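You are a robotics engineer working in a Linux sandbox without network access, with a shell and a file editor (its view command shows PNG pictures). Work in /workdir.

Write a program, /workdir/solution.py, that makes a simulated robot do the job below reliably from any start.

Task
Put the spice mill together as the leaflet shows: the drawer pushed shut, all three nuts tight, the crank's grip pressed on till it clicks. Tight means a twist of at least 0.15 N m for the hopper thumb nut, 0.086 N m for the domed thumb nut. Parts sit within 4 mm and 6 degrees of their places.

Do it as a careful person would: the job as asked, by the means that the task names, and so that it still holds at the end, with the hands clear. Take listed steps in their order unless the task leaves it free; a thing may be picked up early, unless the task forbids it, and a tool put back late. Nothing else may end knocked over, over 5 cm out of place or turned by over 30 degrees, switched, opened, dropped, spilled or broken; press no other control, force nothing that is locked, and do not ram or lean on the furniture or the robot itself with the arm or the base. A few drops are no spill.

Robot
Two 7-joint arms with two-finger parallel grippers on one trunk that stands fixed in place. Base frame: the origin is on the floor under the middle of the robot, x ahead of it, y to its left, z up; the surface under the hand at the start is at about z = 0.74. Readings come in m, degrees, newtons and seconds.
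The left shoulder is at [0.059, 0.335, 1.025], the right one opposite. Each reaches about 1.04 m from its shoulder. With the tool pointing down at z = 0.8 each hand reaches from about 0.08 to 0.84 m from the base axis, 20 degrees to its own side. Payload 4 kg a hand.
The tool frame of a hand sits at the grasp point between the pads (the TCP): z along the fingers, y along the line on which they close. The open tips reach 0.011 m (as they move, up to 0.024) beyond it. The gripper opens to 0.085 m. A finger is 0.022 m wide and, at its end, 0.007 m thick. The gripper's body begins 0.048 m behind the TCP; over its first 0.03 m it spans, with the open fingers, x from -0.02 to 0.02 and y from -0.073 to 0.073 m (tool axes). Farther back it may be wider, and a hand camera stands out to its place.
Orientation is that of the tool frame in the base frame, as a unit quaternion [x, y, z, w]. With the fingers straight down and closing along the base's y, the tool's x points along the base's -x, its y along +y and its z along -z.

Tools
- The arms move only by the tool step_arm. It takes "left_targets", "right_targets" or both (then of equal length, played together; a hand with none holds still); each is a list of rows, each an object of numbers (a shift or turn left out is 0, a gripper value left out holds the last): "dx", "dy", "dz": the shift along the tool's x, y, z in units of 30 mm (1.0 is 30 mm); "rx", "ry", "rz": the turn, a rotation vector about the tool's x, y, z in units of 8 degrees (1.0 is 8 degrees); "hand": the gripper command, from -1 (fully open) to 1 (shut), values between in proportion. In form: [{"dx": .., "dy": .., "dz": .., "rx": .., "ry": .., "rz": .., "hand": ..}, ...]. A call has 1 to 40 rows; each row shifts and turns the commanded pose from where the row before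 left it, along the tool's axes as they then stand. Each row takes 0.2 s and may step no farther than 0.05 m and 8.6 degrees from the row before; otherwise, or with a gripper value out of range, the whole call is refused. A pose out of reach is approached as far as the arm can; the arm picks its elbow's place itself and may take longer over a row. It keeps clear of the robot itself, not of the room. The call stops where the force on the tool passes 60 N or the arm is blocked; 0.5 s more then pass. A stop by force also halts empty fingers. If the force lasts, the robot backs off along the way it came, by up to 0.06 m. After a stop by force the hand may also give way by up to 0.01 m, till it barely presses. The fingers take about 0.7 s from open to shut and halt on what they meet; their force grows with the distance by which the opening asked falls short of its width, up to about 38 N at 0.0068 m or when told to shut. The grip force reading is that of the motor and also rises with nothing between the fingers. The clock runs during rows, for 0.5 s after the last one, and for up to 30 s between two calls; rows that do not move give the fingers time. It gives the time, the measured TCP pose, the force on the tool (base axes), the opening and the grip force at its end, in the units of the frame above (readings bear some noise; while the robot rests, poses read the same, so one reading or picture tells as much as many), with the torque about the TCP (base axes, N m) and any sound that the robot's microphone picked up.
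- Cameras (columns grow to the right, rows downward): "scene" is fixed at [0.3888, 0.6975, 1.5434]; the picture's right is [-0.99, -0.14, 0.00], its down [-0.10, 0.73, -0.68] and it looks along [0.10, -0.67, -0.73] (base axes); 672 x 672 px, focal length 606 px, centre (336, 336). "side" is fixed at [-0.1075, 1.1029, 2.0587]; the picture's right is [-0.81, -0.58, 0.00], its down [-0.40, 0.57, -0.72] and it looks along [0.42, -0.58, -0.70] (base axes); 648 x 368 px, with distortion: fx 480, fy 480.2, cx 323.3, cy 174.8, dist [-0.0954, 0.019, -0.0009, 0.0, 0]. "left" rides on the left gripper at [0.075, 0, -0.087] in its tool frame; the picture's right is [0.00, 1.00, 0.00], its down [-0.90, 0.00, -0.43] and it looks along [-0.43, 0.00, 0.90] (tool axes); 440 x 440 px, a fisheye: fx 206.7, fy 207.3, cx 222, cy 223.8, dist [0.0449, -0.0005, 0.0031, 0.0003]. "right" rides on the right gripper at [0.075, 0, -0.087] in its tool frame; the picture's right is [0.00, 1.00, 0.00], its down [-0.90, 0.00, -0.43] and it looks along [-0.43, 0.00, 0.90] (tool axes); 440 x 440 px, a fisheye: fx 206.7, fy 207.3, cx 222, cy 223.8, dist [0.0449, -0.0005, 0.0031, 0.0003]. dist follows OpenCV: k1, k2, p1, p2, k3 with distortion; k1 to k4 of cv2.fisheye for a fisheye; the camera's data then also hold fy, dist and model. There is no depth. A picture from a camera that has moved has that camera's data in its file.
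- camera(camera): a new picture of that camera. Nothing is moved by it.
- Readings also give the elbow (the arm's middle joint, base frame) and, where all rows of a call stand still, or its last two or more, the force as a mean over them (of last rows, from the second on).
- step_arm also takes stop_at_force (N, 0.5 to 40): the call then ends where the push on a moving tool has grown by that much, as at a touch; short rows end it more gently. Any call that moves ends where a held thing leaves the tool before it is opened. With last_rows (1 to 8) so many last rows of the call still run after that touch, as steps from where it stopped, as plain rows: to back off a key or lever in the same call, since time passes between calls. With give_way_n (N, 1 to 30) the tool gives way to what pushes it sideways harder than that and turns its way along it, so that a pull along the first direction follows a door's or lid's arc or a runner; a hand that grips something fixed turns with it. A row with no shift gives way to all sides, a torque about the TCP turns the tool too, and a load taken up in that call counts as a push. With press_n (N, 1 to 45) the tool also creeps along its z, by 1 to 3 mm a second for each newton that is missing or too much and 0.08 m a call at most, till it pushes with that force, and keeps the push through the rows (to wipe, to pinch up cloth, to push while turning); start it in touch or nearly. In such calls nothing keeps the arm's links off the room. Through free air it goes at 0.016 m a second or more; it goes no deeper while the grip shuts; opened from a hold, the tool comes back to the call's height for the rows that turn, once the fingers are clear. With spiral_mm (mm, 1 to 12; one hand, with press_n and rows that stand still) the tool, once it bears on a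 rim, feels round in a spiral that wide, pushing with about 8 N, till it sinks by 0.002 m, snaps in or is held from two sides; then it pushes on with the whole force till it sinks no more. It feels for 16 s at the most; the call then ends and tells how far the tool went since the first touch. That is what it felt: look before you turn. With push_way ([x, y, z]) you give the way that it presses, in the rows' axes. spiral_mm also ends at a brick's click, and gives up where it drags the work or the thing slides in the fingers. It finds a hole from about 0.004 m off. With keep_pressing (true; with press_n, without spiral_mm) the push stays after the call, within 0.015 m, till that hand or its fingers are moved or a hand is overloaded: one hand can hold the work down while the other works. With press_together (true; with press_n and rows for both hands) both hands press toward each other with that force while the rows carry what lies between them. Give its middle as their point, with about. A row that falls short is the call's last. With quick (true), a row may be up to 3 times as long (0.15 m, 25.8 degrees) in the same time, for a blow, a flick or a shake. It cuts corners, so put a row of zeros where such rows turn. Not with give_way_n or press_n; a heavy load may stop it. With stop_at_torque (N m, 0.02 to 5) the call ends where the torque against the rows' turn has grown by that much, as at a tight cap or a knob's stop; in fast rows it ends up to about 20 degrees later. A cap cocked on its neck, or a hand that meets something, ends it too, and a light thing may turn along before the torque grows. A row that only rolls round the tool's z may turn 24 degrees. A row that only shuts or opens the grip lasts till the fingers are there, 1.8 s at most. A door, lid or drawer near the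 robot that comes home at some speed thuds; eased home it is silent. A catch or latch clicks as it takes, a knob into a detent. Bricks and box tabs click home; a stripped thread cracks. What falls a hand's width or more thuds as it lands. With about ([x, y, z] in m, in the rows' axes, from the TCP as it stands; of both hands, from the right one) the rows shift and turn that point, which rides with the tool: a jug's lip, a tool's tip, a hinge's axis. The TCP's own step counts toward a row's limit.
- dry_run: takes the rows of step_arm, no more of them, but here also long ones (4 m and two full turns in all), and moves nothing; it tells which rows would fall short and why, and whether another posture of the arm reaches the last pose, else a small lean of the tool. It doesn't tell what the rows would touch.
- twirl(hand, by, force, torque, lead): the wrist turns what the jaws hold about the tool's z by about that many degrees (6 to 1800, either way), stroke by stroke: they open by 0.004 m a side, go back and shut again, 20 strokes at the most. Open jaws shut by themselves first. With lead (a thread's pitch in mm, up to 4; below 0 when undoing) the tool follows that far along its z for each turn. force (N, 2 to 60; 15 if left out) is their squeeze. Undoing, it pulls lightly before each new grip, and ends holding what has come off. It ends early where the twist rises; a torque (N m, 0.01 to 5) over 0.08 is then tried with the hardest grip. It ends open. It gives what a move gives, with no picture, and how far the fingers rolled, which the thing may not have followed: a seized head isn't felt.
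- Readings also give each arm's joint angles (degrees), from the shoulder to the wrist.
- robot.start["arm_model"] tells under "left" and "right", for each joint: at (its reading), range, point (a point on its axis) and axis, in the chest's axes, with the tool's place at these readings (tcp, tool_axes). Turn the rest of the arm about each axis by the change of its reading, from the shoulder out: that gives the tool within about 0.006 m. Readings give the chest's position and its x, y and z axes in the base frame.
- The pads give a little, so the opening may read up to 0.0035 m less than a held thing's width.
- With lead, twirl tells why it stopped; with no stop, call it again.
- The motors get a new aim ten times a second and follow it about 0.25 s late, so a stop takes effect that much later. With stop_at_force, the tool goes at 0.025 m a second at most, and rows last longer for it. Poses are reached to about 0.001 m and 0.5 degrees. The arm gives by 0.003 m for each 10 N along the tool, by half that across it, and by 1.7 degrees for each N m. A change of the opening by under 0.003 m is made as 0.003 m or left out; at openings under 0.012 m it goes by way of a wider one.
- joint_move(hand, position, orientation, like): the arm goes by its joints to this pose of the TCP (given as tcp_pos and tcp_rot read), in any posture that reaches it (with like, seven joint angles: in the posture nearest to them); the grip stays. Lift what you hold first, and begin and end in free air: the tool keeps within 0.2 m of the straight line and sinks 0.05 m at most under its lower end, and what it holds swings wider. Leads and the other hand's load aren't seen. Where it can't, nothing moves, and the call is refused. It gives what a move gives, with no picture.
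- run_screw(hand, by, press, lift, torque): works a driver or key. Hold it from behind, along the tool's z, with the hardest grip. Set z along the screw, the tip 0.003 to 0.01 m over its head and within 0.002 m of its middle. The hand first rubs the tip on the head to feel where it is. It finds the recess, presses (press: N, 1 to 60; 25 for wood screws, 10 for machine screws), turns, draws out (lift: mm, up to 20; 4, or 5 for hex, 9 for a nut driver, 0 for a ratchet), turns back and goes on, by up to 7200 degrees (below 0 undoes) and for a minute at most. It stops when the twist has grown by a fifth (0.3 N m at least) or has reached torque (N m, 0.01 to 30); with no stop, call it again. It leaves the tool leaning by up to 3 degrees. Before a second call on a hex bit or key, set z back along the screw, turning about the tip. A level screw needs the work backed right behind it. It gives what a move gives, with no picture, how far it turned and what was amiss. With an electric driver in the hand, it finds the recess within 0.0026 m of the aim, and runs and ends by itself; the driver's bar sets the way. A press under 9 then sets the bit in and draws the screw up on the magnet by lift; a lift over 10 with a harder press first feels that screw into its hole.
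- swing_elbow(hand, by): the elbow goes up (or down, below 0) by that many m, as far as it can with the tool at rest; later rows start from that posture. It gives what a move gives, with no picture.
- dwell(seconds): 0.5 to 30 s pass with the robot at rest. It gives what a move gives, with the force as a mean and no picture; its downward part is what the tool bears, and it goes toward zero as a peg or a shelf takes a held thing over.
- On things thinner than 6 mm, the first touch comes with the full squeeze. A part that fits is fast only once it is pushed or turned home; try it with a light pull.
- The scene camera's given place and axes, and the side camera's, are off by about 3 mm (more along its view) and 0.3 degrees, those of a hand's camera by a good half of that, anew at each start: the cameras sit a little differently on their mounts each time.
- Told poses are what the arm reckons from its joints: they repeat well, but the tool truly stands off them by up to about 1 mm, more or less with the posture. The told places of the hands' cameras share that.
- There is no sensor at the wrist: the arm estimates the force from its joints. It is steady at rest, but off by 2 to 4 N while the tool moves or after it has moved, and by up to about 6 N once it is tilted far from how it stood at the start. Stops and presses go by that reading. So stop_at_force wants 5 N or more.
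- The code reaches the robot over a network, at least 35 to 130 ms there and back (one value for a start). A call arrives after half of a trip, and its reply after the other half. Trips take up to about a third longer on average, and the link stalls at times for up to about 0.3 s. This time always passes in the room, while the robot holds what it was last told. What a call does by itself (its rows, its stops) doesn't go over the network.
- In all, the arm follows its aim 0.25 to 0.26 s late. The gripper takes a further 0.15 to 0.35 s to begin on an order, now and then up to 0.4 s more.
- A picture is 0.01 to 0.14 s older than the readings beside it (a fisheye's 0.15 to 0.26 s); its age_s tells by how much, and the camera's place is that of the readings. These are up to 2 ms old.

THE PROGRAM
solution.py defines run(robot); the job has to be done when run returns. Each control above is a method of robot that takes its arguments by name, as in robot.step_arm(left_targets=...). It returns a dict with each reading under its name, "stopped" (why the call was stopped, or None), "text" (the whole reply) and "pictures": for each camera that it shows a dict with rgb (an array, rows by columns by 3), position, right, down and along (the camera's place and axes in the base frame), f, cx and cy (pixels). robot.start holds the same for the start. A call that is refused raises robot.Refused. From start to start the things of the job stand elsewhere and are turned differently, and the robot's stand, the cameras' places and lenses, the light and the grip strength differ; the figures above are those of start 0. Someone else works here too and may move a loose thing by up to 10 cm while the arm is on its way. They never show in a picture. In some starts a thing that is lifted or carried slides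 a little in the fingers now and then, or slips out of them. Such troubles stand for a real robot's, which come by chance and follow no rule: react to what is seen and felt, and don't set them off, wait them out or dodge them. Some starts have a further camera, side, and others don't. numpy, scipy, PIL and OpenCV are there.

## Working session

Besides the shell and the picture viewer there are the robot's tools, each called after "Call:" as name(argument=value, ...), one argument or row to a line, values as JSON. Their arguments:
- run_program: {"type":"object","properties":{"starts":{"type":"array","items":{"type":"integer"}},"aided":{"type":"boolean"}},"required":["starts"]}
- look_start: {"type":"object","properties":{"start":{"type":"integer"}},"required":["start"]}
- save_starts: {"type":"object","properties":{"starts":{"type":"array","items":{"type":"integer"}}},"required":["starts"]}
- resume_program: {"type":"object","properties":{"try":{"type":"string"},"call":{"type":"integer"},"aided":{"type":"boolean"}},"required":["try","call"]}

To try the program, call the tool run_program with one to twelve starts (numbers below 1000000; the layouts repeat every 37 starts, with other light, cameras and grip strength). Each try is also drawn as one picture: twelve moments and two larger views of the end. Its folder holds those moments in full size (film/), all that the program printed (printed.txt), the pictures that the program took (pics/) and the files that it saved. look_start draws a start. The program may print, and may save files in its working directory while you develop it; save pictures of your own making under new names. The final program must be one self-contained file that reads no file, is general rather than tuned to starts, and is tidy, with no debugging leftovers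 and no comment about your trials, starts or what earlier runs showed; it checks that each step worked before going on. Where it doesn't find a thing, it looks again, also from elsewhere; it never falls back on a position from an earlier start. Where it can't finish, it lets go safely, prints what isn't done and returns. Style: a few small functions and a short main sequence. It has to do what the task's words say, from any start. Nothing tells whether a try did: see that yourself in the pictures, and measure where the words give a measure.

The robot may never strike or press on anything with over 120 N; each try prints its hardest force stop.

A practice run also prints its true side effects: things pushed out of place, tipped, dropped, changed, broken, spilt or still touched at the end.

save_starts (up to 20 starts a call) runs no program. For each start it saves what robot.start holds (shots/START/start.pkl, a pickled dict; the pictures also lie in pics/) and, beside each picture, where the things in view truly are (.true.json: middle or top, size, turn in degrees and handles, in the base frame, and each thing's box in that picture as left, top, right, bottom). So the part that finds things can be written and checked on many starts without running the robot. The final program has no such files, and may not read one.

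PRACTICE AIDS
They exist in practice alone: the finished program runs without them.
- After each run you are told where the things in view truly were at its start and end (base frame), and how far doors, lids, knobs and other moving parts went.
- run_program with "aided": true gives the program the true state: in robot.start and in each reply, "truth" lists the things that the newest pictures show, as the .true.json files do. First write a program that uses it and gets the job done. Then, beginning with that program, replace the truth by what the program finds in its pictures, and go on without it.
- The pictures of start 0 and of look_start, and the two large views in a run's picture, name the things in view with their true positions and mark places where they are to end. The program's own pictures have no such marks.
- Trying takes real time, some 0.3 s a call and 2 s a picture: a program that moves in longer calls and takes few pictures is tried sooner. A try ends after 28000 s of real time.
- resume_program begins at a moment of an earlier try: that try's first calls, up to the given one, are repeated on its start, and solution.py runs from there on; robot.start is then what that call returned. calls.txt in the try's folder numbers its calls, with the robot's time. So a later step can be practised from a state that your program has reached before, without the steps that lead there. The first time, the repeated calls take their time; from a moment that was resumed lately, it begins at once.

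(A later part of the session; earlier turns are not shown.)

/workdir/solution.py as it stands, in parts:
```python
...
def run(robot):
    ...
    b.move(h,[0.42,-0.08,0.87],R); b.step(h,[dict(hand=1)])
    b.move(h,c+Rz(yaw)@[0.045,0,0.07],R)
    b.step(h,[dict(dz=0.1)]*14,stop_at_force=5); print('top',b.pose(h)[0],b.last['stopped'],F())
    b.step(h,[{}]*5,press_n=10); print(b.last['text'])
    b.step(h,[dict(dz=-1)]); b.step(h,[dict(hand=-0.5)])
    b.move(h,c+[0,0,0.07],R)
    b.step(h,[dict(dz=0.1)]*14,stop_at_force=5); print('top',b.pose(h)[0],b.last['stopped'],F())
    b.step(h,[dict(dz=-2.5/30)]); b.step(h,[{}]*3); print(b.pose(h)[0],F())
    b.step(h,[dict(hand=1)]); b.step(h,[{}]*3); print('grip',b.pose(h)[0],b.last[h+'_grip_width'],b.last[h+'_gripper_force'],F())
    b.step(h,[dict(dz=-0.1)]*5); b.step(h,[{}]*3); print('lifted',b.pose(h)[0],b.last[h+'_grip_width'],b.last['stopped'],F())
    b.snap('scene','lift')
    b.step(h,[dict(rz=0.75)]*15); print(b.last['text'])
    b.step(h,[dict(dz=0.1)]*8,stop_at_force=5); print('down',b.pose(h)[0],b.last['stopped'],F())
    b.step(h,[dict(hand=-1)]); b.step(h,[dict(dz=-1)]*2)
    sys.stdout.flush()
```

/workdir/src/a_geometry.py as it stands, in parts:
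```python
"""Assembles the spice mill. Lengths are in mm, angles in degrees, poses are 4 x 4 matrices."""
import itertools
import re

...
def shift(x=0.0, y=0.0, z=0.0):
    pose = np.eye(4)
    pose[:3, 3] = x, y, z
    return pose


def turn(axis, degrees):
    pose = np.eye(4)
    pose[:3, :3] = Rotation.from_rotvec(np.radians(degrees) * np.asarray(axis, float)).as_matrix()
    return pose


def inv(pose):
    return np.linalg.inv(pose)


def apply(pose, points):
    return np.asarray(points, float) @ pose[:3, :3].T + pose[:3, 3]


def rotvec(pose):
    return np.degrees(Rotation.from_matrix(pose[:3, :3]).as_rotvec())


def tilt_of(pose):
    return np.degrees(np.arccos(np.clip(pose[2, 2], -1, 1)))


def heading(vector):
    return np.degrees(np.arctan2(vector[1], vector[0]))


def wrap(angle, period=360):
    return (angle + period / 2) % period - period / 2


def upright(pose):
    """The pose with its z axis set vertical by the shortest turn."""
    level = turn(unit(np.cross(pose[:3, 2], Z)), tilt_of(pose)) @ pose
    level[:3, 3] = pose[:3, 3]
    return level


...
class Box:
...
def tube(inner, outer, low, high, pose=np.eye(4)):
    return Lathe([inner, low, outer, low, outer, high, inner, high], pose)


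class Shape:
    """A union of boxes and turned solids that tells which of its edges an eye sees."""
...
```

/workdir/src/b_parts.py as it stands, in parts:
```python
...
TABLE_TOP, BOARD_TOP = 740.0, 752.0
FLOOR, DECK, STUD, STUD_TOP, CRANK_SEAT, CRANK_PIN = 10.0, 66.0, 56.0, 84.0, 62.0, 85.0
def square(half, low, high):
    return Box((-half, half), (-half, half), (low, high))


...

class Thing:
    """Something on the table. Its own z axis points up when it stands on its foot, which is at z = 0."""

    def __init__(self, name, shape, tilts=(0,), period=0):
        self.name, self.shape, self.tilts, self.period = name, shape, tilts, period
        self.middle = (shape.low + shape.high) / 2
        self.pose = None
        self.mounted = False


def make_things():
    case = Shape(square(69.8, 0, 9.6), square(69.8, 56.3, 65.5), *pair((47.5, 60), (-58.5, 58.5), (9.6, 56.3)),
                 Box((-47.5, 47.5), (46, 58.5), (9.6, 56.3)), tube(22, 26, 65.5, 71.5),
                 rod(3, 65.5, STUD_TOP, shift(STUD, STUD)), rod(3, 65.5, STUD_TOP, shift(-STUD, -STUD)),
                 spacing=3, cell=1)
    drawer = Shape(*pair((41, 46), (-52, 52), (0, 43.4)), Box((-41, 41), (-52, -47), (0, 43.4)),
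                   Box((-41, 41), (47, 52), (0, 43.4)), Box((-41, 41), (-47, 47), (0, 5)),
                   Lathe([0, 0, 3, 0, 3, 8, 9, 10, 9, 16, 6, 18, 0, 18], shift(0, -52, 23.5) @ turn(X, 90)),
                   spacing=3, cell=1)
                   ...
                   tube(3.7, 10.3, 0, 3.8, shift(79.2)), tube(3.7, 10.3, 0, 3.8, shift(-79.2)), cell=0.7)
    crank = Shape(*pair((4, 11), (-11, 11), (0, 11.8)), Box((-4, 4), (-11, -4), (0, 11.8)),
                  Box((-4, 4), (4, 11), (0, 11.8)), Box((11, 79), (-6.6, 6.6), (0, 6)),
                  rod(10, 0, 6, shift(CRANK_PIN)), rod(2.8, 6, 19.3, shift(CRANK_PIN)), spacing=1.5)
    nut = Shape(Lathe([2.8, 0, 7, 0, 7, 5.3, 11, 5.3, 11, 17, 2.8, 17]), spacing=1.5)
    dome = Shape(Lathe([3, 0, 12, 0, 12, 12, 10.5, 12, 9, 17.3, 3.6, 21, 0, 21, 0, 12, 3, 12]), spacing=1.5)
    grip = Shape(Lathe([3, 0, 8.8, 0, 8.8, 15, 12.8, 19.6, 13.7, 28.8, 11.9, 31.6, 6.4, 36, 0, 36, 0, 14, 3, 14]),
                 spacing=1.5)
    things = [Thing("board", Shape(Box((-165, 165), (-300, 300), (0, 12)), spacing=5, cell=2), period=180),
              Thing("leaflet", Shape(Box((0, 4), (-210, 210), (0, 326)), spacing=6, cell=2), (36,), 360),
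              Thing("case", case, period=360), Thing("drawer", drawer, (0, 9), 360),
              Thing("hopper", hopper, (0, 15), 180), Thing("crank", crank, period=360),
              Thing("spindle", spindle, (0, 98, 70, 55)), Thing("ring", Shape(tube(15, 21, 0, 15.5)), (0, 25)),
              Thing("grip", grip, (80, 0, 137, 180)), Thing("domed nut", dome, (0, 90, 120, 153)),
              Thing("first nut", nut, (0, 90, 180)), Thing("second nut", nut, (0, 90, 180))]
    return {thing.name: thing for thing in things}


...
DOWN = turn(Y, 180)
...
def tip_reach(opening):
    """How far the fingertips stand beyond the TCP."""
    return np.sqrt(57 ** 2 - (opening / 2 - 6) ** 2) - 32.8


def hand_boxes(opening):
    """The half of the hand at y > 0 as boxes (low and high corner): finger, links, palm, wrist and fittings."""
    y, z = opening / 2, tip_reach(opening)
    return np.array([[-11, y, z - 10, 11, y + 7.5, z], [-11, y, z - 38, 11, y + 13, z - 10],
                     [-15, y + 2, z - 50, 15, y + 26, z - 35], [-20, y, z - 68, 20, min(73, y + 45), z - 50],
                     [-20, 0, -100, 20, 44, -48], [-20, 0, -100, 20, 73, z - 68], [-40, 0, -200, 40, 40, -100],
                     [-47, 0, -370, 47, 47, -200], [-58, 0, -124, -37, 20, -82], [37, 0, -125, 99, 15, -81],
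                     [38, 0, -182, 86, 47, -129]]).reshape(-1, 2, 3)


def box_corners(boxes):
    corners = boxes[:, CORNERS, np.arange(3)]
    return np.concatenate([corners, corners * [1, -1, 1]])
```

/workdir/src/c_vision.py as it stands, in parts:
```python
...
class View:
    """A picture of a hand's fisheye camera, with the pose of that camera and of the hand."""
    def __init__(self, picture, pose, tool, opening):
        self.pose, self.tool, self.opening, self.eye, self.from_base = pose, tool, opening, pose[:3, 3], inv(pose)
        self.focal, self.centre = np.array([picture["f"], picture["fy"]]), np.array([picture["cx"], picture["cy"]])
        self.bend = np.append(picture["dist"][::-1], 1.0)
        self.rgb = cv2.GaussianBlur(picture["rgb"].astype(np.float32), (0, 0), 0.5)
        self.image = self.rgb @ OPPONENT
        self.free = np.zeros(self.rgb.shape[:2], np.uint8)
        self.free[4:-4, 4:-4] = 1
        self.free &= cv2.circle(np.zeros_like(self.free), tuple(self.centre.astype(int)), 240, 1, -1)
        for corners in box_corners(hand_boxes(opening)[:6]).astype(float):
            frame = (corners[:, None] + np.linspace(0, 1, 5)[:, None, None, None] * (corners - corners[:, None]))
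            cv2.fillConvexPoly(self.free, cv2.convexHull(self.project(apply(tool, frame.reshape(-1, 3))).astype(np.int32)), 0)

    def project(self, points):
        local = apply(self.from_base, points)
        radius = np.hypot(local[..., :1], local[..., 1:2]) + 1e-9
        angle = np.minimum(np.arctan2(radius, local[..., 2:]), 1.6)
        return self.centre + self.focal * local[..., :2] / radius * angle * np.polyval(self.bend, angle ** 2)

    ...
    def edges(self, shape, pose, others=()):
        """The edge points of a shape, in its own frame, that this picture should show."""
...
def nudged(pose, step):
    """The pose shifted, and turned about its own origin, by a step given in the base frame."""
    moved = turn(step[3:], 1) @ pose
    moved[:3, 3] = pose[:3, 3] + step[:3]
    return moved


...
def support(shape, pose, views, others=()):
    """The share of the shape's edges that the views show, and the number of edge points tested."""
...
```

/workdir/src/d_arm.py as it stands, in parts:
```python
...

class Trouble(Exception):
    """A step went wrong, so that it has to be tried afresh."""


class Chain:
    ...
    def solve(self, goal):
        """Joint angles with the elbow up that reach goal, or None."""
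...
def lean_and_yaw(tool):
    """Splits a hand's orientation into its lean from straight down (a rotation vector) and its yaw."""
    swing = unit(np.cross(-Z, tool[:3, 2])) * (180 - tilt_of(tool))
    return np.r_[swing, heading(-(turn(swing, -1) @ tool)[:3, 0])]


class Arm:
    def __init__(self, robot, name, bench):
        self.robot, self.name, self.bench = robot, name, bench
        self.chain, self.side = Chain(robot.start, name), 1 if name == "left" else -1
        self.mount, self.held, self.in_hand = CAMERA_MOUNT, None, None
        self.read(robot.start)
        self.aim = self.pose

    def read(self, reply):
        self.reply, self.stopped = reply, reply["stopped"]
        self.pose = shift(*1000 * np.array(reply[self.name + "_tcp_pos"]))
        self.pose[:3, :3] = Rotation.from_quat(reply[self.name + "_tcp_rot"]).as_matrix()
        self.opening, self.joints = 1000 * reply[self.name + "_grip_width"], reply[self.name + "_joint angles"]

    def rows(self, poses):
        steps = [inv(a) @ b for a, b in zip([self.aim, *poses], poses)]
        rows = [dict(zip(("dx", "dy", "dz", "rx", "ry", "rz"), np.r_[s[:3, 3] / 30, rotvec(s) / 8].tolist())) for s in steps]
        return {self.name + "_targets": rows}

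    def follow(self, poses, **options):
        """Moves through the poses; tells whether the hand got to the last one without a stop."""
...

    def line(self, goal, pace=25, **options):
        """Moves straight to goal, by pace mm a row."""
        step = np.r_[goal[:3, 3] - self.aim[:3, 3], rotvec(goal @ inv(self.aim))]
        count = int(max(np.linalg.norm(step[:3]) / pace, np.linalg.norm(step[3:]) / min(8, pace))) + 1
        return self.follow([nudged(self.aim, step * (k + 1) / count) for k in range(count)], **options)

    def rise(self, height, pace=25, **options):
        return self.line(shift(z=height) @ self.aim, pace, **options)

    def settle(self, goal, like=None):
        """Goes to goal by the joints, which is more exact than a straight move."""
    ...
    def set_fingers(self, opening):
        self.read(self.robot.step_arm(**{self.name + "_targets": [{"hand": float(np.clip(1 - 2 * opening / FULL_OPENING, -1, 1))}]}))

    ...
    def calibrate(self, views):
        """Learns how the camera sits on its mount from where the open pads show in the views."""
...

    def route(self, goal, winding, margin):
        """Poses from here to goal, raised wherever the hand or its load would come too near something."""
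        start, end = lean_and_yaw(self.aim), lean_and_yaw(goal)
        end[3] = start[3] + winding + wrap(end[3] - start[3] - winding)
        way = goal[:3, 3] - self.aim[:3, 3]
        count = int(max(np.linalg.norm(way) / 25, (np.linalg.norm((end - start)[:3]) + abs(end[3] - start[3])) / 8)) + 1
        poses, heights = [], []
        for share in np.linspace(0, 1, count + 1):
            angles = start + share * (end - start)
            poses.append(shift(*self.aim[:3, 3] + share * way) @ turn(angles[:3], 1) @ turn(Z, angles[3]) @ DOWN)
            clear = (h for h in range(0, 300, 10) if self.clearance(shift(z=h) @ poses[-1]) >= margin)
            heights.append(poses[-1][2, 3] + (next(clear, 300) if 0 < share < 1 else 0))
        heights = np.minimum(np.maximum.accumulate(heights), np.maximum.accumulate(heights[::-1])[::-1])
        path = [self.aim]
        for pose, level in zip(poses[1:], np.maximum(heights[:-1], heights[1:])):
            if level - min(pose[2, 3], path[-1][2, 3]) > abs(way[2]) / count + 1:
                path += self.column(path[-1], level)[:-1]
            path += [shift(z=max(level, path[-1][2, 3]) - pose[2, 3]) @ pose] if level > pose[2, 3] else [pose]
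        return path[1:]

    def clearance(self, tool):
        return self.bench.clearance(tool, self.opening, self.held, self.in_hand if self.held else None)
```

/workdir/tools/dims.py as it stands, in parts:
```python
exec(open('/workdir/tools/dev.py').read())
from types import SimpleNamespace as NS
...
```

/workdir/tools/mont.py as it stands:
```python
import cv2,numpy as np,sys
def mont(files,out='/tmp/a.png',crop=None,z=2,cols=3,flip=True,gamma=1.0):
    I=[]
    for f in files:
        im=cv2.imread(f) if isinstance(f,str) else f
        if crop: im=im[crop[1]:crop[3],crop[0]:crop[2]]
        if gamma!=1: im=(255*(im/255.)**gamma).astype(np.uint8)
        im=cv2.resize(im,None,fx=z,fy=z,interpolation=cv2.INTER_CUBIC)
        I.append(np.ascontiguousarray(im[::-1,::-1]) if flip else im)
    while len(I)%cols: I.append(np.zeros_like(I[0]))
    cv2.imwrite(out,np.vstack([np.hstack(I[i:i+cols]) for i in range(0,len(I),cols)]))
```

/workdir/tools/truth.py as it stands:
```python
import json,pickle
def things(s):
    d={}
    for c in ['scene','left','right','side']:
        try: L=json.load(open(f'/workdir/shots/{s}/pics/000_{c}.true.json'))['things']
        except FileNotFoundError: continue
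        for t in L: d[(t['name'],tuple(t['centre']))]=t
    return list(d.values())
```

View /tmp/a.png

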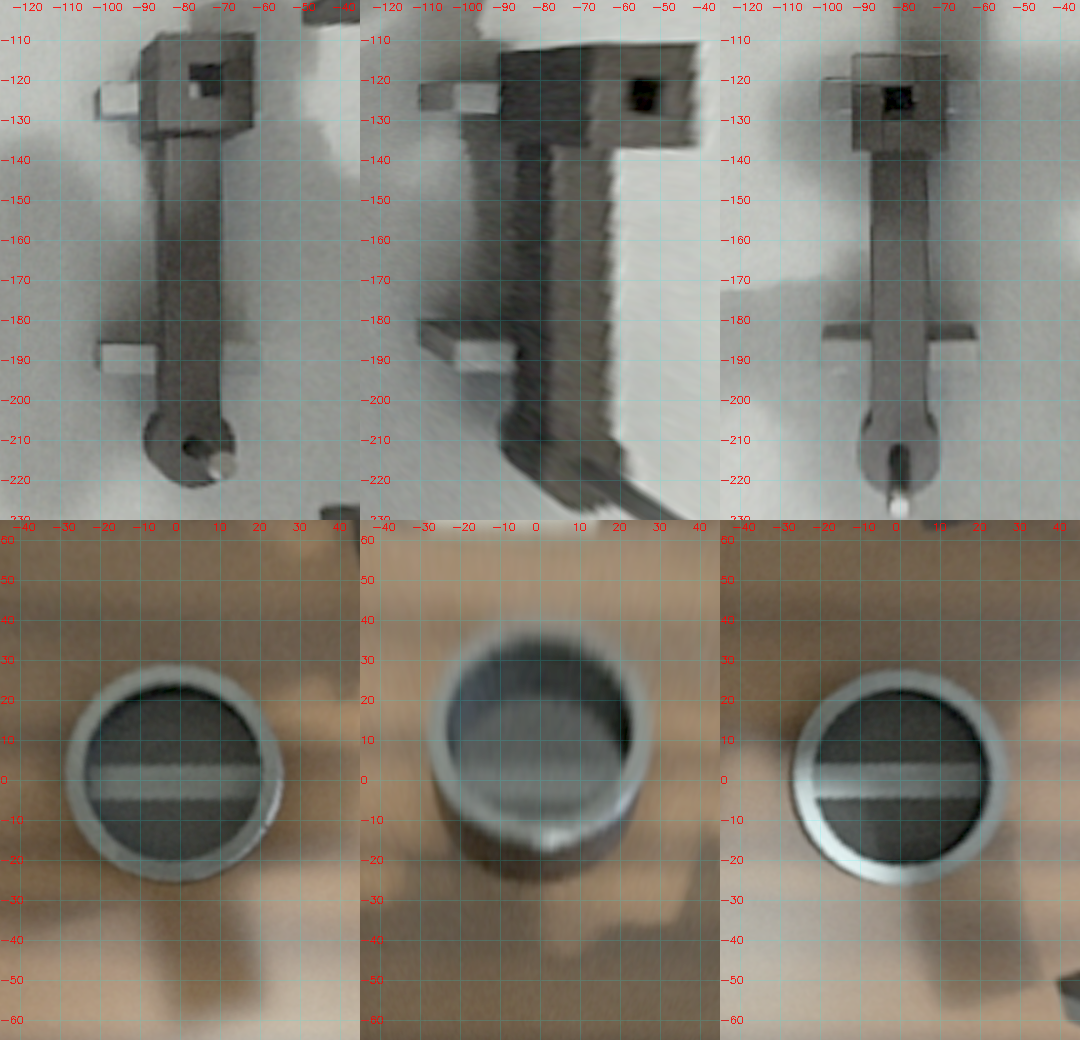

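```bash
cd /workdir && python3 - <<'E'
import re
p='src/a_geometry.py'; s=open(p).read()
s=s.replace("import itertools\n","import functools\nimport itertools\n")
open(p,'w').write(s)
p='src/b_parts.py'; s=open(p).read()
a=s.index('class Thing:'); b=s.index('def make_things')
s=s[:a]+'''class Thing:
    """Something on the table. Its own z axis points up when it stands on its foot, which is at z = 0.

    It rests at one of the tilts and looks the same when turned by period (0 for a round thing). It is held across
    its y axis where it is width wide, with the fingertips down at tips; waist is its hold for setting it upright.
    """

    def __init__(self, name, shape, tilts=(0,), period=0, width=0, tips=0, waist=0, offset=(0, 0)):
        self.name, self.shape, self.tilts, self.period = name, shape, tilts, period
        self.width, self.tips, self.waist, self.offset = width, tips, waist, offset
        self.middle = (shape.low + shape.high) / 2
        self.pose = None
        self.seat = None


'''+s[b:]
a=s.index('    things = [Thing("board"'); b=s.index('    return {thing.name')
s=s[:a]+'''    board = Shape(Box((-165, 165), (-300, 300), (0, 12)), Box((-100, -60), (-129, -121), (12, 20)),
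                  Box((-100, -60), (-192, -184), (12, 20)), spacing=5, cell=2)
    board.skin = np.concatenate([board.edges[:, 0], board.skin[board.skin[:, 2] > 13]])
    things = [Thing("board", board, period=360),
              Thing("leaflet", Shape(Box((0, 4), (-210, 210), (0, 326)), spacing=6, cell=2), (36,), 360),
              Thing("case", case, (0,), 360, 52, DECK + 0.7),
              Thing("drawer", drawer, (0, 9), 360, 5, 25, offset=(24, -49.5)),
              Thing("hopper", hopper, (0, 15), 180, 22, 39),
              Thing("crank", crank, (0,), 360, 22, 2),
              Thing("spindle", spindle, (0, 98, 70, 55), 0, 10, 45, 36),
              Thing("ring", Shape(tube(15, 21, 0, 15.5)), (0, 25), 0, 42, 7.5, 9),
              Thing("grip", grip, (80, 0, 137, 180), 0, 27, 16, 27),
              Thing("domed nut", dome, (0, 90, 120, 153), 0, 24, 3, 8),
              Thing("first nut", nut, (0, 90, 180), 0, 22, 7, 11),
              Thing("second nut", nut, (0, 90, 180), 0, 22, 7, 11)]
'''+s[b:]
s=s.replace("[[-11, y, z - 10, 11, y + 7.5, z], [-11, y, z - 38, 11, y + 13, z - 10],","[[-6, y, z - 4, 6, y + 7, z], [-11, y, z - 10, 11, y + 7.5, z - 3.6],\n                     [-11, y, z - 38, 11, y + 13, z - 10],")
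open(p,'w').write(s)
p='src/c_vision.py'; s=open(p).read()
s=s.replace("        self.pose, self.tool, self.opening, self.eye, self.from_base = pose, tool, opening, pose[:3, 3], inv(pose)\n","        self.tool = tool\n        self.place(pose)\n")
s=s.replace("    def project(self, points):","    def place(self, pose):\n        self.eye, self.from_base = pose[:3, 3], inv(pose)\n\n    def project(self, points):")
s=s.replace("hand_boxes(opening)[:6]","hand_boxes(opening)[:7]")
open(p,'w').write(s)
p='src/d_arm.py'; s=open(p).read()
a=s.index('    def route(')
s=s[:a]+'''    def clearance(self, tool):
        return self.bench.clearance(tool, self.opening, self.held, self.in_hand)

    def route(self, goal, winding, margin):
        """Poses from here to goal, raised wherever the hand or its load would come too near something."""
        start, end = lean_and_yaw(self.aim), lean_and_yaw(goal)
        end[3] = start[3] + winding + wrap(end[3] - start[3] - winding)
        way, swing = goal[:3, 3] - self.aim[:3, 3], end - start
        count = int(max(np.linalg.norm(way) / 22, (np.linalg.norm(swing[:3]) + abs(swing[3])) / 8)) + 1
        poses, heights = [], []
        for share in np.linspace(0, 1, count + 1):
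            angles = start + share * swing
            poses.append(shift(*self.aim[:3, 3] + share * way) @ turn(angles[:3], 1) @ turn(Z, angles[3]) @ DOWN)
            clear = (h for h in range(0, 300, 8) if self.clearance(shift(z=h) @ poses[-1]) >= margin)
            heights.append(poses[-1][2, 3] + (next(clear, 300) if 0 < share < 1 else 0))
        heights = np.minimum(np.maximum.accumulate(heights), np.maximum.accumulate(heights[::-1])[::-1])
        path = [self.aim]
        for pose, height in zip(poses[1:], heights[1:]):
            pose, climb = at_height(pose, height), height - path[-1][2, 3]
            if abs(climb) > abs(way[2]) / count + 1:
                corner = at_height(path[-1], height) if climb > 0 else at_height(pose, path[-1][2, 3])
                path += between(path[-1], corner, 25)
            path += between(path[-1], pose, 25)
        return path[1:]

    def in_reach(self, path):
        sparse = path[::-1][::len(path) // 40 + 1][::-1]
        return "fall short" not in self.robot.dry_run(**self.rows(sparse))["text"]

    def go(self, goal, margin=20):
        """Takes the hand to goal, clear of everything; by the joints, high up, if the posture has to change."""
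        joints = self.chain.solve(goal)
        if joints is None:
            raise Trouble(f"the {self.name} hand does not reach where it is needed")
        path = self.route(goal, joints[6] - self.joints[6], margin)
        if not self.in_reach(path):
            height = max(CRUISE, *(pose[2, 3] for pose in path))
            self.line(at_height(self.aim, height))
            self.settle(at_height(goal, height), joints)
            path = between(self.aim, goal, 25)
        if not self.follow(path):
            raise Trouble(f"the {self.name} hand did not get to its goal: {self.stopped}")
'''
a=s.index('    def line('); b=s.index('    def rise(')
s=s[:a]+'''    def line(self, goal, pace=25, **options):
        return self.follow(between(self.aim, goal, pace), **options)

'''+s[b:]
s=s.replace('''class Arm:''','''def at_height(pose, height):
    return shift(z=height - pose[2, 3]) @ pose


def between(start, goal, pace):
    """The poses of a straight move from start to goal, pace mm apart."""
    step = np.r_[goal[:3, 3] - start[:3, 3], rotvec(goal @ inv(start))]
    count = int(max(np.linalg.norm(step[:3]) / pace, np.linalg.norm(step[3:]) / min(8.2, pace))) + 1
    return [nudged(start, step * (k + 1) / count) for k in range(count)]


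class Arm:''')
s=s.replace('''class Trouble(''','''CRUISE = 980.0


class Trouble(''')
open(p,'w').write(s)
E
cat > src/e_bench.py <<'E'


# ---------------------------------------------------------------- what stands where

@functools.lru_cache(8)
def cloud(placed):
    points = np.concatenate([np.zeros((1, 3))] + [apply(np.reshape(pose, (4, 4)), shape.skin) for shape, pose in placed])
    return points, cKDTree(points, balanced_tree=False)


class Bench:
    """What is known of the things on the table."""

    def __init__(self):
        self.things = make_things()
        self.board, self.case = self.things["board"], self.things["case"]

    def standing(self, *without):
        return [thing for thing in self.things.values() if thing.pose is not None and thing not in without]

    def put(self, thing, pose):
        """Notes the pose of a thing, and of all that is mounted on it."""
        thing.pose = pose
        for part in self.things.values() if thing is self.case else ():
            if part.seat is not None:
                part.pose = None if pose is None else pose @ part.seat

    def ground(self, points, rim=0):
        if self.board.pose is None:
            return np.full(np.shape(points)[:-1], BOARD_TOP)
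        local = apply(inv(self.board.pose), points)[..., :2]
        return np.where(np.all(np.abs(local) < np.array([165, 300]) + rim, -1), BOARD_TOP, TABLE_TOP)

    def resting(self, thing, pose):
        """The pose lowered or raised till the thing touches the board or the table."""
        points = apply(pose, thing.shape.edges[:, 0])
        return shift(z=np.max(self.ground(points, -1.5) - points[:, 2])) @ pose

    def obstacles(self, *without):
        return cloud(tuple((thing.shape, tuple(thing.pose.ravel())) for thing in self.standing(*without)))

    def clearance(self, tool, opening, held=None, in_hand=None, without=()):
        """How near the hand and its load come to anything, up to 40 mm."""
        points, tree = self.obstacles(held, *without)
        boxes, local = hand_boxes(opening), apply(inv(tool), points)
        local[:, 1] = np.abs(local[:, 1])
        near = local[np.all((local > boxes[:, 0].min(0) - 40) & (local < boxes[:, 1].max(0) + 40), 1), None]
        gap = np.sqrt(np.square(np.maximum(np.maximum(boxes[:, 0] - near, near - boxes[:, 1]), 0)).sum(2).min(initial=1600))
        outer = apply(tool, box_corners(boxes).reshape(-1, 3))
        if held:
            load = apply(tool @ in_hand, held.shape.skin[::len(held.shape.skin) // 500 + 1])
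            gap, outer = min(gap, tree.query(load, distance_upper_bound=40)[0].min()), np.concatenate([outer, load])
        return min(gap, np.min(outer[:, 2] - self.ground(outer)))

    def hiders(self, thing, pose):
        return [(other.shape, other.pose) for other in self.standing(thing, self.board, self.things["leaflet"])
                if np.linalg.norm(other.pose[:3, 3] - pose[:3, 3]) < 220]
E
cat > tools/build.py <<'E'
"""usage: build.py [tail.py] [ckpt.pkl]  -> writes solution.py"""
import sys,glob,base64
src=''.join(open(f).read() for f in sorted(glob.glob('/workdir/src/?_*.py')))
if len(sys.argv)>1:
    src+=open('/workdir/tools/harness.py').read()
    src+='\nCKPT=%r\n'%(base64.b64encode(open(sys.argv[2],'rb').read()) if len(sys.argv)>2 else None)
    src+=open(sys.argv[1]).read()
open('/workdir/solution.py','w').write(src); compile(src,'s','exec'); print(len(src.splitlines()),'lines')
E
cat > tools/harness.py <<'E'


# ================================================================ practice harness
import sys, pickle, base64, time, traceback
np.set_printoptions(precision=1, suppress=True, linewidth=200)
NAMES = {'case': 'mill case', 'drawer': 'mill drawer', 'ring': 'grinding ring', 'spindle': 'mill spindle', 'hopper': 'hopper',
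         'crank': 'mill crank', 'first nut': 'hopper thumb nut', 'second nut': 'hopper thumb nut', 'domed nut': 'domed thumb nut',
         'grip': 'crank grip', 'board': 'grey work board', 'leaflet': 'leaflet'}
class Proxy:
    def __init__(s, robot):
        s._r, s.n, s.start, s.Refused, s.t = robot, 0, dict(robot.start), robot.Refused, 0
        s.truth = robot.start.get('truth'); s.calls = open('calllog.txt', 'w', buffering=1)
    def __getattr__(s, k):
        f = getattr(s._r, k)
        def call(**kw):
            s.n += 1
            try: r = f(**kw)
            except s.Refused as e:
                s.calls.write(f'{s.n} {k} REFUSED {e}\n'); raise
            s.t = r.get('time', s.t); s.last = r
            if r.get('truth'): s.truth = r['truth']
            h = kw.get('hand') or kw.get('camera') or ('left' if 'left_targets' in kw else 'right')
            o = {a: (len(b) if isinstance(b, list) and a.endswith('targets') else b) for a, b in kw.items() if a not in ('position', 'orientation', 'like')}
            if k == 'dry_run': s.calls.write(f'{s.n} dry {r["text"][:200]!r}\n')
            elif h + '_tcp_pos' in r:
                s.calls.write(f'{s.n} {s.t} {k} {o} p={np.array(r[h+"_tcp_pos"])*1000} w={r[h+"_grip_width"]*1000:.1f} F={r[h+"_ft_force"]} T={r[h+"_wrist_torque"]} j={np.round(r[h+"_joint angles"]).astype(int)} {r["stopped"] or ""} {[(a, r[a]) for a in r if "sound" in a or "heard" in a]}\n')
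            return r
        return call
_look = Arm.look
VIEWS = []
def look(self):
    v = _look(self); p = self.reply['pictures'][self.name]; v.n = self.robot.n
    ok, jpg = cv2.imencode('.png', p['rgb'])
    pickle.dump(dict(pic={k: x for k, x in p.items() if k != 'rgb'}, png=jpg, tool=v.tool, mount=self.mount, opening=self.opening, hand=self.name,
                     poses={k: t.pose for k, t in self.bench.things.items()}, held=self.held and self.held.name, in_hand=self.in_hand, truth=self.reply.get('truth')),
                open(f'v{v.n:04d}.pkl', 'wb'))
    return v
Arm.look = look
def P(pose):
    return 'None' if pose is None else f'{pose[:3,3]} yaw {heading(pose[:3,0]):.1f} tilt {tilt_of(pose):.1f}' + (f' to {heading(pose[:3,2]):.0f}' if tilt_of(pose) > 0.3 else '')
def say(*a): print(f'[{ROBOT.n} {ROBOT.t:.0f}s]', *a, flush=True)
def ckpt(bench, arms, tag):
    d = dict(n=ROBOT.n, start={k: ROBOT.start[k] for k in ('arm_model', 'chest axes', 'chest position')},
             things={k: {a: b for a, b in vars(t).items() if a in ('pose', 'seat')} for k, t in bench.things.items()},
             arms={a.name: dict(aim=a.aim, mount=a.mount, held=a.held and a.held.name, in_hand=a.in_hand) for a in arms})
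    pickle.dump(d, open(f'ck_{tag}.pkl', 'wb')); say('checkpoint', tag)
def truth_list():
    return [t for t in ROBOT.truth or [] if abs(t['centre'][1]) < 0.48]
def show_truth(bench, cam='scene'):
    ROBOT.camera(camera=cam); T = truth_list()
    for k, t in bench.things.items():
        if t.pose is not None and k not in ('board', 'leaflet'):
            c = apply(t.pose, t.middle); m = [x for x in T if x['name'] == NAMES[k]]
            if m:
                x = min(m, key=lambda x: np.linalg.norm(np.array(x['centre']) * 1000 - c))
                print('    truth', k, np.array(x['centre']) * 1000, x['yaw'], x['tilt'], 'belief-truth', c - np.array(x['centre']) * 1000)
def seed_from_truth(bench):
    T = truth_list()
    for k, t in bench.things.items():
        m = [x for x in T if x['name'] == NAMES[k]]; m = m[1:] if k == 'second nut' else m
        if not m: print('no truth for', k); continue
        x = m[0]; c = np.array(x['centre']) * 1000
        if k == 'board': t.pose = shift(c[0], c[1], 740) @ turn(Z, x['yaw'] + 90)
        elif k == 'leaflet': t.pose = shift(c[0], c[1], 740) @ turn(Z, x['yaw'] + 90) @ shift(-96) @ turn(Y, 36)
        else: t.pose = shift(*c) @ turn(Z, x['yaw']) @ turn(X, x['tilt']) @ shift(*-t.middle)
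def begin(robot):
    global ROBOT
    sys.stdout = open('log.txt', 'w', buffering=1)
    ROBOT = Proxy(robot); bench = Bench()
    d = CKPT and pickle.loads(base64.b64decode(CKPT))
    if d: ROBOT.start.update(d['start']); ROBOT.n = d['n']
    arms = [Arm(ROBOT, n, bench) for n in ('left', 'right')]
    if d:
        for k, v in d['things'].items(): vars(bench.things[k]).update(v)
        for a in arms:
            vars(a).update(d['arms'][a.name]); a.held = a.held and bench.things[a.held]
    return bench, arms
E
cat > tools/dev.py <<'E'
import sys,pickle,glob,os,time,json
sys.path.insert(0,'/workdir/tools')
from mont import mont
from truth import things
for f in sorted(glob.glob('/workdir/src/?_*.py')): exec(compile(open(f).read(),f,'exec'))
np.set_printoptions(precision=2,suppress=True,linewidth=200)
def rundir(run): return run if run.startswith('/') else sorted(glob.glob(f'/workdir/runs/*{run}*'))[-1]
def vload(run,n,mount=None):
    d=pickle.load(open(n if isinstance(n,str) else f'{rundir(run)}/v{n:04d}.pkl','rb')); p=dict(d['pic'],rgb=cv2.imdecode(d['png'],1))
    v=View(p,d['tool']@(d['mount'] if mount is None else mount),d['tool'],d['opening']); v.raw=p['rgb']; v.d=d; return v
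def vlist(run): return [int(os.path.basename(f)[1:5]) for f in sorted(glob.glob(rundir(run)+'/v0*.pkl')+glob.glob(rundir(run)+'/v1*.pkl'))]
def overlay(v,items,half=None,size=480,gamma=0.7,centre=None,label=None):
    pts=[v.project(apply(p,v.edges(s,p,[(s2,p2) for s2,p2 in items if p2 is not p])[:,0])) for s,p in items]
    a=np.vstack(pts+[np.zeros((0,2))]); c=((a.min(0)+a.max(0))/2 if len(a) else np.array([220,220])) if centre is None else np.array(centre)
    half=half or ((a.max(0)-a.min(0)).max()/2+6 if len(a) else 220); z=size/2/half
    M=np.array([[-z,0,size/2+z*c[0]],[0,-z,size/2+z*c[1]]])
    im=cv2.warpAffine((255*(v.raw[:,:,::-1]/255.)**gamma).astype(np.uint8),M,(size,size),flags=cv2.INTER_CUBIC)
    for u in a@M[:,:2].T+M[:,2]: cv2.circle(im,(int(round(u[0]*8)),int(round(u[1]*8))),7,(0,0,255),-1,cv2.LINE_AA,3)
    if label is not None: cv2.putText(im,str(label),(4,16),0,0.5,(0,255,255),1)
    return im
def save(I,cols=3,out='/tmp/a.png'): mont(I,out=out,z=1,cols=cols,flip=False)
def rect(v,T,ur,vr,z=5,grid=10,gamma=0.6):
    a=np.arange(ur[0],ur[1],1/z); b=np.arange(vr[1],vr[0],-1/z)
    uv=v.project(apply(T,np.stack(np.broadcast_arrays(a[None],b[:,None],0),-1))).astype(np.float32)
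    im=cv2.remap(v.raw[:,:,::-1].copy(),uv[...,0],uv[...,1],cv2.INTER_CUBIC)
    im=(255*(im/255.)**gamma).astype(np.uint8); g=im.copy()
    for x in np.arange(np.ceil(ur[0]/grid),ur[1]/grid):
        i=int(round((x*grid-ur[0])*z)); cv2.line(g,(i,0),(i,len(b)),(255,255,0),1); cv2.putText(im,str(int(x*grid)),(i-8,10),0,0.35,(0,0,255),1)
    for x in np.arange(np.ceil(vr[0]/grid),vr[1]/grid):
        i=int(round((vr[1]-x*grid)*z)); cv2.line(g,(0,i),(len(a),i),(255,255,0),1); cv2.putText(im,str(int(x*grid)),(0,i+3),0,0.35,(0,0,255),1)
    return cv2.addWeighted(im,0.85,g,0.15,0)
def facing(v,p):
    d=v.eye-p; return shift(*p)@turn(Z,heading(d)+90)@turn(X,90)
def P(pose):
    return 'None' if pose is None else f'{pose[:3,3]} yaw {heading(pose[:3,0]):.1f} tilt {tilt_of(pose):.1f}' + (f' to {heading(pose[:3,2]):.0f}' if tilt_of(pose) > 0.3 else '')
E
python3 tools/build.py
```

```text
653 lines
```

```bash
cd /workdir && python3 - <<'E'
p='src/a_geometry.py'; s=open(p).read()
s=s.replace("import re\n","import re\nimport time\n"); open(p,'w').write(s)
p='src/d_arm.py'; s=open(p).read()
s=s.replace("    def look(self):\n","    def look(self):\n        time.sleep(0.4)  # a picture is older than its readings, so the hand has to be at rest for a moment\n"); open(p,'w').write(s)
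E
mkdir -p exp && cat > exp/common.py <<'E'

def holds(thing):
    spins = range(0, 360, 15) if thing.period == 0 or thing.name == "case" else (0, 180)
    return [shift(side * thing.offset[0], thing.offset[1], thing.tips + tip_reach(thing.width)) @ turn(Z, spin) @ DOWN
            for spin in spins for side in ((1, -1) if thing.offset[0] else (1,))]
def refine(bench, thing, views, z=0.3, reaches=(6, 5, 4, 3, 2, 2, 1.5)):
    old = thing.pose
    pose = fit(thing.shape, thing.pose, views, [4, 4, z, .01, .01, 3 if thing.period else .01], bench.hiders(thing, thing.pose), reaches)
    bench.put(thing, pose)
    say('refine', thing.name, P(pose), 'moved', pose[:3, 3] - old[:3, 3], 'support %.2f %d' % support(thing.shape, pose, views, bench.hiders(thing, pose)))
def refit(arm, v, slack=(1, .3, .3, .3, 1, .3)):
    thing = arm.held; old = arm.in_hand
    pose = fit(thing.shape, v.tool @ old, [v], slack, arm.bench.hiders(thing, v.tool), (3, 2, 2, 1.5), v.tool[:3, :3])
    arm.in_hand = inv(v.tool) @ pose; thing.pose = pose
    say('in hand', thing.name, arm.in_hand[:3, 3] - old[:3, 3], rotvec(arm.in_hand @ inv(old)), 'support %.2f %d' % support(thing.shape, pose, [v]))
def park(arm):
    arm.go(shift(330, 430 * arm.side, 1000) @ turn(Z, -150 + 20 * arm.side) @ DOWN, 30)
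def choose(arm, thing, goal, cands=None, extra=0):
    best = None
    for h in cands or holds(thing):
        js = [arm.chain.solve(p @ h) for p in (thing.pose, goal)]
        if any(j is None for j in js): continue
        c = min(arm.bench.clearance(p @ h, thing.width + 14, without=(thing, arm.bench.case)) for p in (shift(z=10) @ thing.pose, shift(z=10) @ goal))
        score = min(c, 10) - 0.02 * max(abs(j[6]) for j in js)
        if best is None or score > best[0]: best = score, h, c, js
    say('choose', thing.name, best and (round(best[2], 1), [j.round() for j in best[3]]))
    return best[1]
def pick(arm, thing, hold):
    bench = arm.bench
    arm.set_fingers(thing.width + 14)
    arm.go(shift(z=50) @ thing.pose @ hold)
    refine(bench, thing, [arm.look()])
    arm.line(shift(z=20) @ thing.pose @ hold)
    refine(bench, thing, [arm.look()])
    goal = thing.pose @ hold
    arm.line(goal, 5, stop_at_force=6); arm.settle(goal); arm.set_fingers(0)
    say('gripped', arm.opening, arm.reply[arm.name + '_gripper_force'])
    arm.held, arm.in_hand = thing, inv(arm.pose) @ thing.pose
    arm.in_hand[1, 3] = inv(hold)[1, 3]
    arm.rise(12, 4)
    refit(arm, arm.look())
def release(arm, seat=None):
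    thing = arm.held; thing.pose = arm.pose @ arm.in_hand; arm.held = None; thing.seat = seat
    arm.set_fingers(thing.width + 10)
def force(arm): return arm.reply[arm.name + '_ft_force']
def rel(arm): return P(inv(arm.bench.case.pose) @ arm.pose @ arm.in_hand)
E
cat > exp/e1.py <<'E'
def run(robot):
    bench, arms = begin(robot); L, R = arms; T = bench.things; case = bench.case
    seed_from_truth(bench)
    try:
        for a in arms[::-1]:
            V = []
            for dy in (0, 60):
                a.go(shift(case.pose[0, 3] - 20, case.pose[1, 3] + (dy + 120) * a.side, 930) @ turn(Z, -130 - dy) @ DOWN); V.append(a.look())
            a.calibrate(V); say('mount', a.mount[:3, 3] - CAMERA_MOUNT[:3, 3])
            refine(bench, case, V, 1)
            if a is R: park(a)
        ckpt(bench, arms, 'start')
        d = T['drawer']; home = shift(0, -6, FLOOR)
        h = choose(L, d, case.pose @ shift(0, -45, FLOOR))
        pick(L, d, h)
        L.go(case.pose @ shift(0, -135, FLOOR + 1) @ inv(L.in_hand), 8)
        v = L.look(); refit(L, v, (1, .3, .3, 2, 2, .5)); refine(bench, case, [v], 1)
        L.settle(case.pose @ shift(0, -125, FLOOR + 1.2) @ inv(L.in_hand))
        v = L.look(); refit(L, v, (1, .3, .3, 2, 2, .5)); refine(bench, case, [v], 1)
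        L.settle(case.pose @ shift(0, -125, FLOOR + 1.2) @ inv(L.in_hand)); say(rel(L))
        ckpt(bench, arms, 'drawer_front')
        for y in (-105, -80, -48):
            L.line(case.pose @ shift(0, y, FLOOR + 1.2) @ inv(L.in_hand), 4, stop_at_force=6); say(rel(L), force(L), L.stopped)
            v = L.look(); refit(L, v, (1, .3, .3, 2, 2, .5)); refine(bench, case, [v], 1)
        release(L); L.rise(60)
        v = L.look(); refine(bench, case, [v], 1); refine(bench, d, [v], 1); say(P(inv(case.pose) @ d.pose))
        ckpt(bench, arms, 'drawer_half')
        show_truth(bench)
    except Exception: traceback.print_exc(file=sys.stdout)
E
cat > b <<'E'
#!/bin/bash
cd /workdir; cat exp/common.py exp/$1.py > /tmp/tail.py; python3 tools/build.py /tmp/tail.py $2
E
chmod +x b; ./b e1
```

```text
809 lines
```

Call:
run_program(
  starts=[27],
  aided=true,
)

```text
start 27: the program ran to its end; ended at 7 s after 3 calls; force stops 0; side effects: none; picture: runs/008_start27/film.png
truly, at the start (base frame, m): mill case middle [0.523, -0.019, 0.794], turned -91.0 degrees; mill drawer middle [0.498, 0.271, 0.774], turned -177.0 degrees; grinding ring middle [0.625, 0.145, 0.76], turned -179.0 degrees; mill spindle middle [0.509, 0.113, 0.795], turned -50.0 degrees; hopper middle [0.576, -0.21, 0.779], turned -91.0 degrees; mill crank middle [0.407, -0.185, 0.77], turned -91.0 degrees; hopper thumb nut middle [0.681, -0.225, 0.748], turned -2.0 degrees; hopper thumb nut middle [0.651, -0.107, 0.76], turned 159.0 degrees; domed thumb nut middle [0.344, -0.267, 0.762], turned -105.0 degrees; crank grip middle [0.47, -0.133, 0.765], turned -21.0 degrees; grey work board middle [0.488, -0.019, 0.75], turned -91.0 degrees; leaflet middle [0.811, 0.095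, 0.873], turned -90.0 degrees
truly, at the end (base frame, m): mill case middle [0.523, -0.019, 0.794], turned -91.0 degrees; mill drawer middle [0.498, 0.271, 0.774], turned -177.0 degrees; grinding ring middle [0.625, 0.145, 0.76], turned -179.0 degrees; mill spindle middle [0.509, 0.113, 0.795], turned -50.0 degrees; hopper middle [0.576, -0.21, 0.779], turned -91.0 degrees; mill crank middle [0.407, -0.185, 0.77], turned -91.0 degrees; hopper thumb nut middle [0.681, -0.225, 0.748], turned -2.0 degrees; hopper thumb nut middle [0.651, -0.107, 0.76], turned 159.0 degrees; domed thumb nut middle [0.344, -0.267, 0.762], turned -105.0 degrees; crank grip middle [0.47, -0.133, 0.765], turned -21.0 degrees; grey work board middle [0.488, -0.019, 0.75], turned -91.0 degrees; leaflet middle [0.811, 0.095, 0.873], turned -90.0 degrees
```

```bash
cd /workdir; cat $(ls -d runs/* | tail -1)/log.txt
```

```text
Traceback (most recent call last):
  File "solution.py", line 788, in run
    a.go(shift(case.pose[0, 3] - 20, case.pose[1, 3] + (dy + 120) * a.side, 930) @ turn(Z, -130 - dy) @ DOWN); V.append(a.look())
                                                                                                                        ~~~~~~^^
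  File "solution.py", line 687, in look
    v = _look(self); p = self.reply['pictures'][self.name]; v.n = self.robot.n
  File "solution.py", line 539, in look
    self.read(self.robot.camera(camera=self.name))
    ~~~~~~~~~^^^^^^^^^^^^^^^^^^^^^^^^^^^^^^^^^^^^^
  File "solution.py", line 491, in read
    self.pose = shift(*1000 * np.array(reply[self.name + "_tcp_pos"]))
                                       ~~~~~^^^^^^^^^^^^^^^^^^^^^^^^
KeyError: 'right_tcp_pos'
```

```bash
cd /workdir && python3 - <<'E'
p='src/d_arm.py'; s=open(p).read()
s=s.replace('''        self.read(self.robot.camera(camera=self.name))
        picture, tool = self.reply["pictures"][self.name], np.eye(4)''','''        picture, tool = self.robot.camera(camera=self.name)["pictures"][self.name], np.eye(4)'''); open(p,'w').write(s)
p='tools/harness.py'; s=open(p).read()
s=s.replace("p = self.reply['pictures'][self.name]","p = self.robot.last['pictures'][self.name]").replace("truth=self.reply.get('truth')","truth=self.robot.last.get('truth')"); open(p,'w').write(s)
E
./b e1
```

```text
808 lines
```

Call:
run_program(
  starts=[27],
  aided=true,
)

```text
start 27: the program ran to its end; ended at 68 s after 44 calls; force stops 0; side effects: none; picture: runs/009_start27/film.png
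truly, at the start (base frame, m): mill case middle [0.523, -0.019, 0.794], turned -91.0 degrees; mill drawer middle [0.498, 0.271, 0.774], turned -177.0 degrees; grinding ring middle [0.625, 0.145, 0.76], turned -179.0 degrees; mill spindle middle [0.509, 0.113, 0.795], turned -50.0 degrees; hopper middle [0.576, -0.21, 0.779], turned -91.0 degrees; mill crank middle [0.407, -0.185, 0.77], turned -91.0 degrees; hopper thumb nut middle [0.681, -0.225, 0.748], turned -2.0 degrees; hopper thumb nut middle [0.651, -0.107, 0.76], turned 159.0 degrees; domed thumb nut middle [0.344, -0.267, 0.762], turned -105.0 degrees; crank grip middle [0.47, -0.133, 0.765], turned -21.0 degrees; grey work board middle [0.488, -0.019, 0.75], turned -91.0 degrees; leaflet middle [0.811, 0.095, 0.873], turned -90.0 degrees
truly, at the end (base frame, m): mill case middle [0.526, -0.02, 0.794], turned -90.0 degrees; mill drawer middle [0.47, -0.021, 0.782], turned -89.0 degrees; grinding ring middle [0.625, 0.145, 0.76], turned -179.0 degrees; mill spindle middle [0.509, 0.113, 0.795], turned -50.0 degrees; hopper middle [0.576, -0.21, 0.779], turned -91.0 degrees; mill crank middle [0.407, -0.185, 0.77], turned -91.0 degrees; hopper thumb nut middle [0.681, -0.225, 0.748], turned -2.0 degrees; hopper thumb nut middle [0.651, -0.107, 0.76], turned 159.0 degrees; domed thumb nut middle [0.344, -0.267, 0.762], turned -105.0 degrees; crank grip middle [0.47, -0.131, 0.764], turned 14.0 degrees; grey work board middle [0.488, -0.019, 0.75], turned -91.0 degrees; leaflet middle [0.811, 0.095, 0.873], turned -90.0 degrees
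```

```bash
cd /workdir; cat $(ls -d runs/* | tail -1)/log.txt
```

```text
[6 9s] mount [ 2.8  0.3 -3.9]
[6 9s] refine case [523.8 -18.7 751.2] yaw -90.7 tilt 0.0 moved [ 1.1 -0.1 -0.4] support 0.82 992
[16 31s] mount [ 1.3 -0.9 -2.7]
[16 31s] refine case [523.4 -19.5 749.8] yaw -90.6 tilt 0.0 moved [-0.3 -0.8 -1.4] support 0.71 1148
[16 31s] checkpoint start
[16 31s] choose drawer (np.float64(38.3), [array([-14.,  41., -24., 102.,  24.,  42., -26.]), array([  26.,   43.,  -24.,   95.,   23.,   47., -150.])])
[20 35s] refine drawer [498.4 262.5 751.9] yaw -176.9 tilt 0.0 moved [-0.4  0.1 -0.1] support 0.59 314
[22 37s] refine drawer [498.5 262.6 751.7] yaw -177.0 tilt 0.0 moved [ 0.1  0.1 -0.2] support 0.61 255
[25 41s] gripped 5.2 22.5
[27 42s] in hand drawer [-0.6  0.   0.1] [ 0.  -0.4  0.1] support 0.54 182
[31 54s] in hand drawer [-0.1 -0.2  0.2] [ 0.5  0.1 -0. ] support 0.69 189
[31 54s] refine case [525.  -19.7 750. ] yaw -90.7 tilt 0.0 moved [ 1.5 -0.2  0.2] support 0.59 321
[33 55s] in hand drawer [ 0.  -0.1  0. ] [0.1 0.1 0.1] support 0.71 188
[33 55s] refine case [525.2 -20.1 750.3] yaw -90.6 tilt 0.0 moved [ 0.2 -0.4  0.4] support 0.60 371
[34 57s] [  -0.6 -125.    10.9] yaw -0.2 tilt 0.3
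[34 57s] checkpoint drawer_front
[35 59s] [  -0.6 -105.    11.2] yaw -0.1 tilt 0.3 [1.0, 0.2, -0.8] None
[36 59s] in hand drawer [-0.  0.  0.] [0.2 0.  0.1] support 0.48 199
[36 59s] refine case [527.4 -19.9 751.1] yaw -89.5 tilt 0.0 moved [2.2 0.2 0.7] support 0.54 411
[37 61s] [ -0.1 -80.   11.2] yaw 0.1 tilt 0.2 [0.1, 1.9, 1.1] None
[38 61s] in hand drawer [ 0. -0. -0.] [-0.1 -0.  -0.1] support 0.31 196
[38 61s] refine case [526.6 -19.9 751.5] yaw -89.5 tilt 0.0 moved [-0.9  0.   0.5] support 0.59 408
[39 64s] [ -0.7 -48.   10.8] yaw 0.2 tilt 0.1 [-0.5, 0.4, -0.3] None
[40 64s] in hand drawer [ 0.1 -0.   0. ] [ 0.2 -0.2 -0.2] support 0.22 192
[40 64s] refine case [526.9 -20.  751.2] yaw -89.6 tilt 0.0 moved [ 0.4 -0.1 -0.4] support 0.53 394
[43 67s] refine case [526.  -19.1 751.4] yaw -89.5 tilt 0.0 moved [-0.9  0.9  0.2] support 0.65 519
[43 67s] refine drawer [478.6 -19.4 762.4] yaw -89.0 tilt 0.2 moved [0.1 0.1 0. ] support 0.61 145
[43 67s] [ -0.1 -47.4  11. ] yaw 0.5 tilt 0.2
[43 67s] checkpoint drawer_half
    truth case [526. -20. 794.] -90.0 0 belief-truth [ 0.4  0.5 -0.3]
    truth drawer [470. -21. 782.] -89.0 0 belief-truth [-0.   1.1  2.4]
    truth hopper [ 576. -210.  779.] -91.0 0 belief-truth [0. 0. 0.]
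    truth crank [ 407. -185.  770.] -91.0 0 belief-truth [0. 0. 0.]
    truth spindle [509. 113. 795.] -50.0 0 belief-truth [0. 0. 0.]
    truth ring [625. 145. 760.] -179.0 0 belief-truth [0. 0. 0.]
    truth grip [ 470. -131.  764.] 14.0 78 belief-truth [ 0. -2.  1.]
    truth domed nut [ 344. -267.  762.] -105.0 0 belief-truth [0. 0. 0.]
    truth first nut [ 681. -225.  748.] -2.0 0 belief-truth [0. 0. 0.]
    truth second nut [ 651. -107.  760.] 159.0 0 belief-truth [0. 0. 0.]
```

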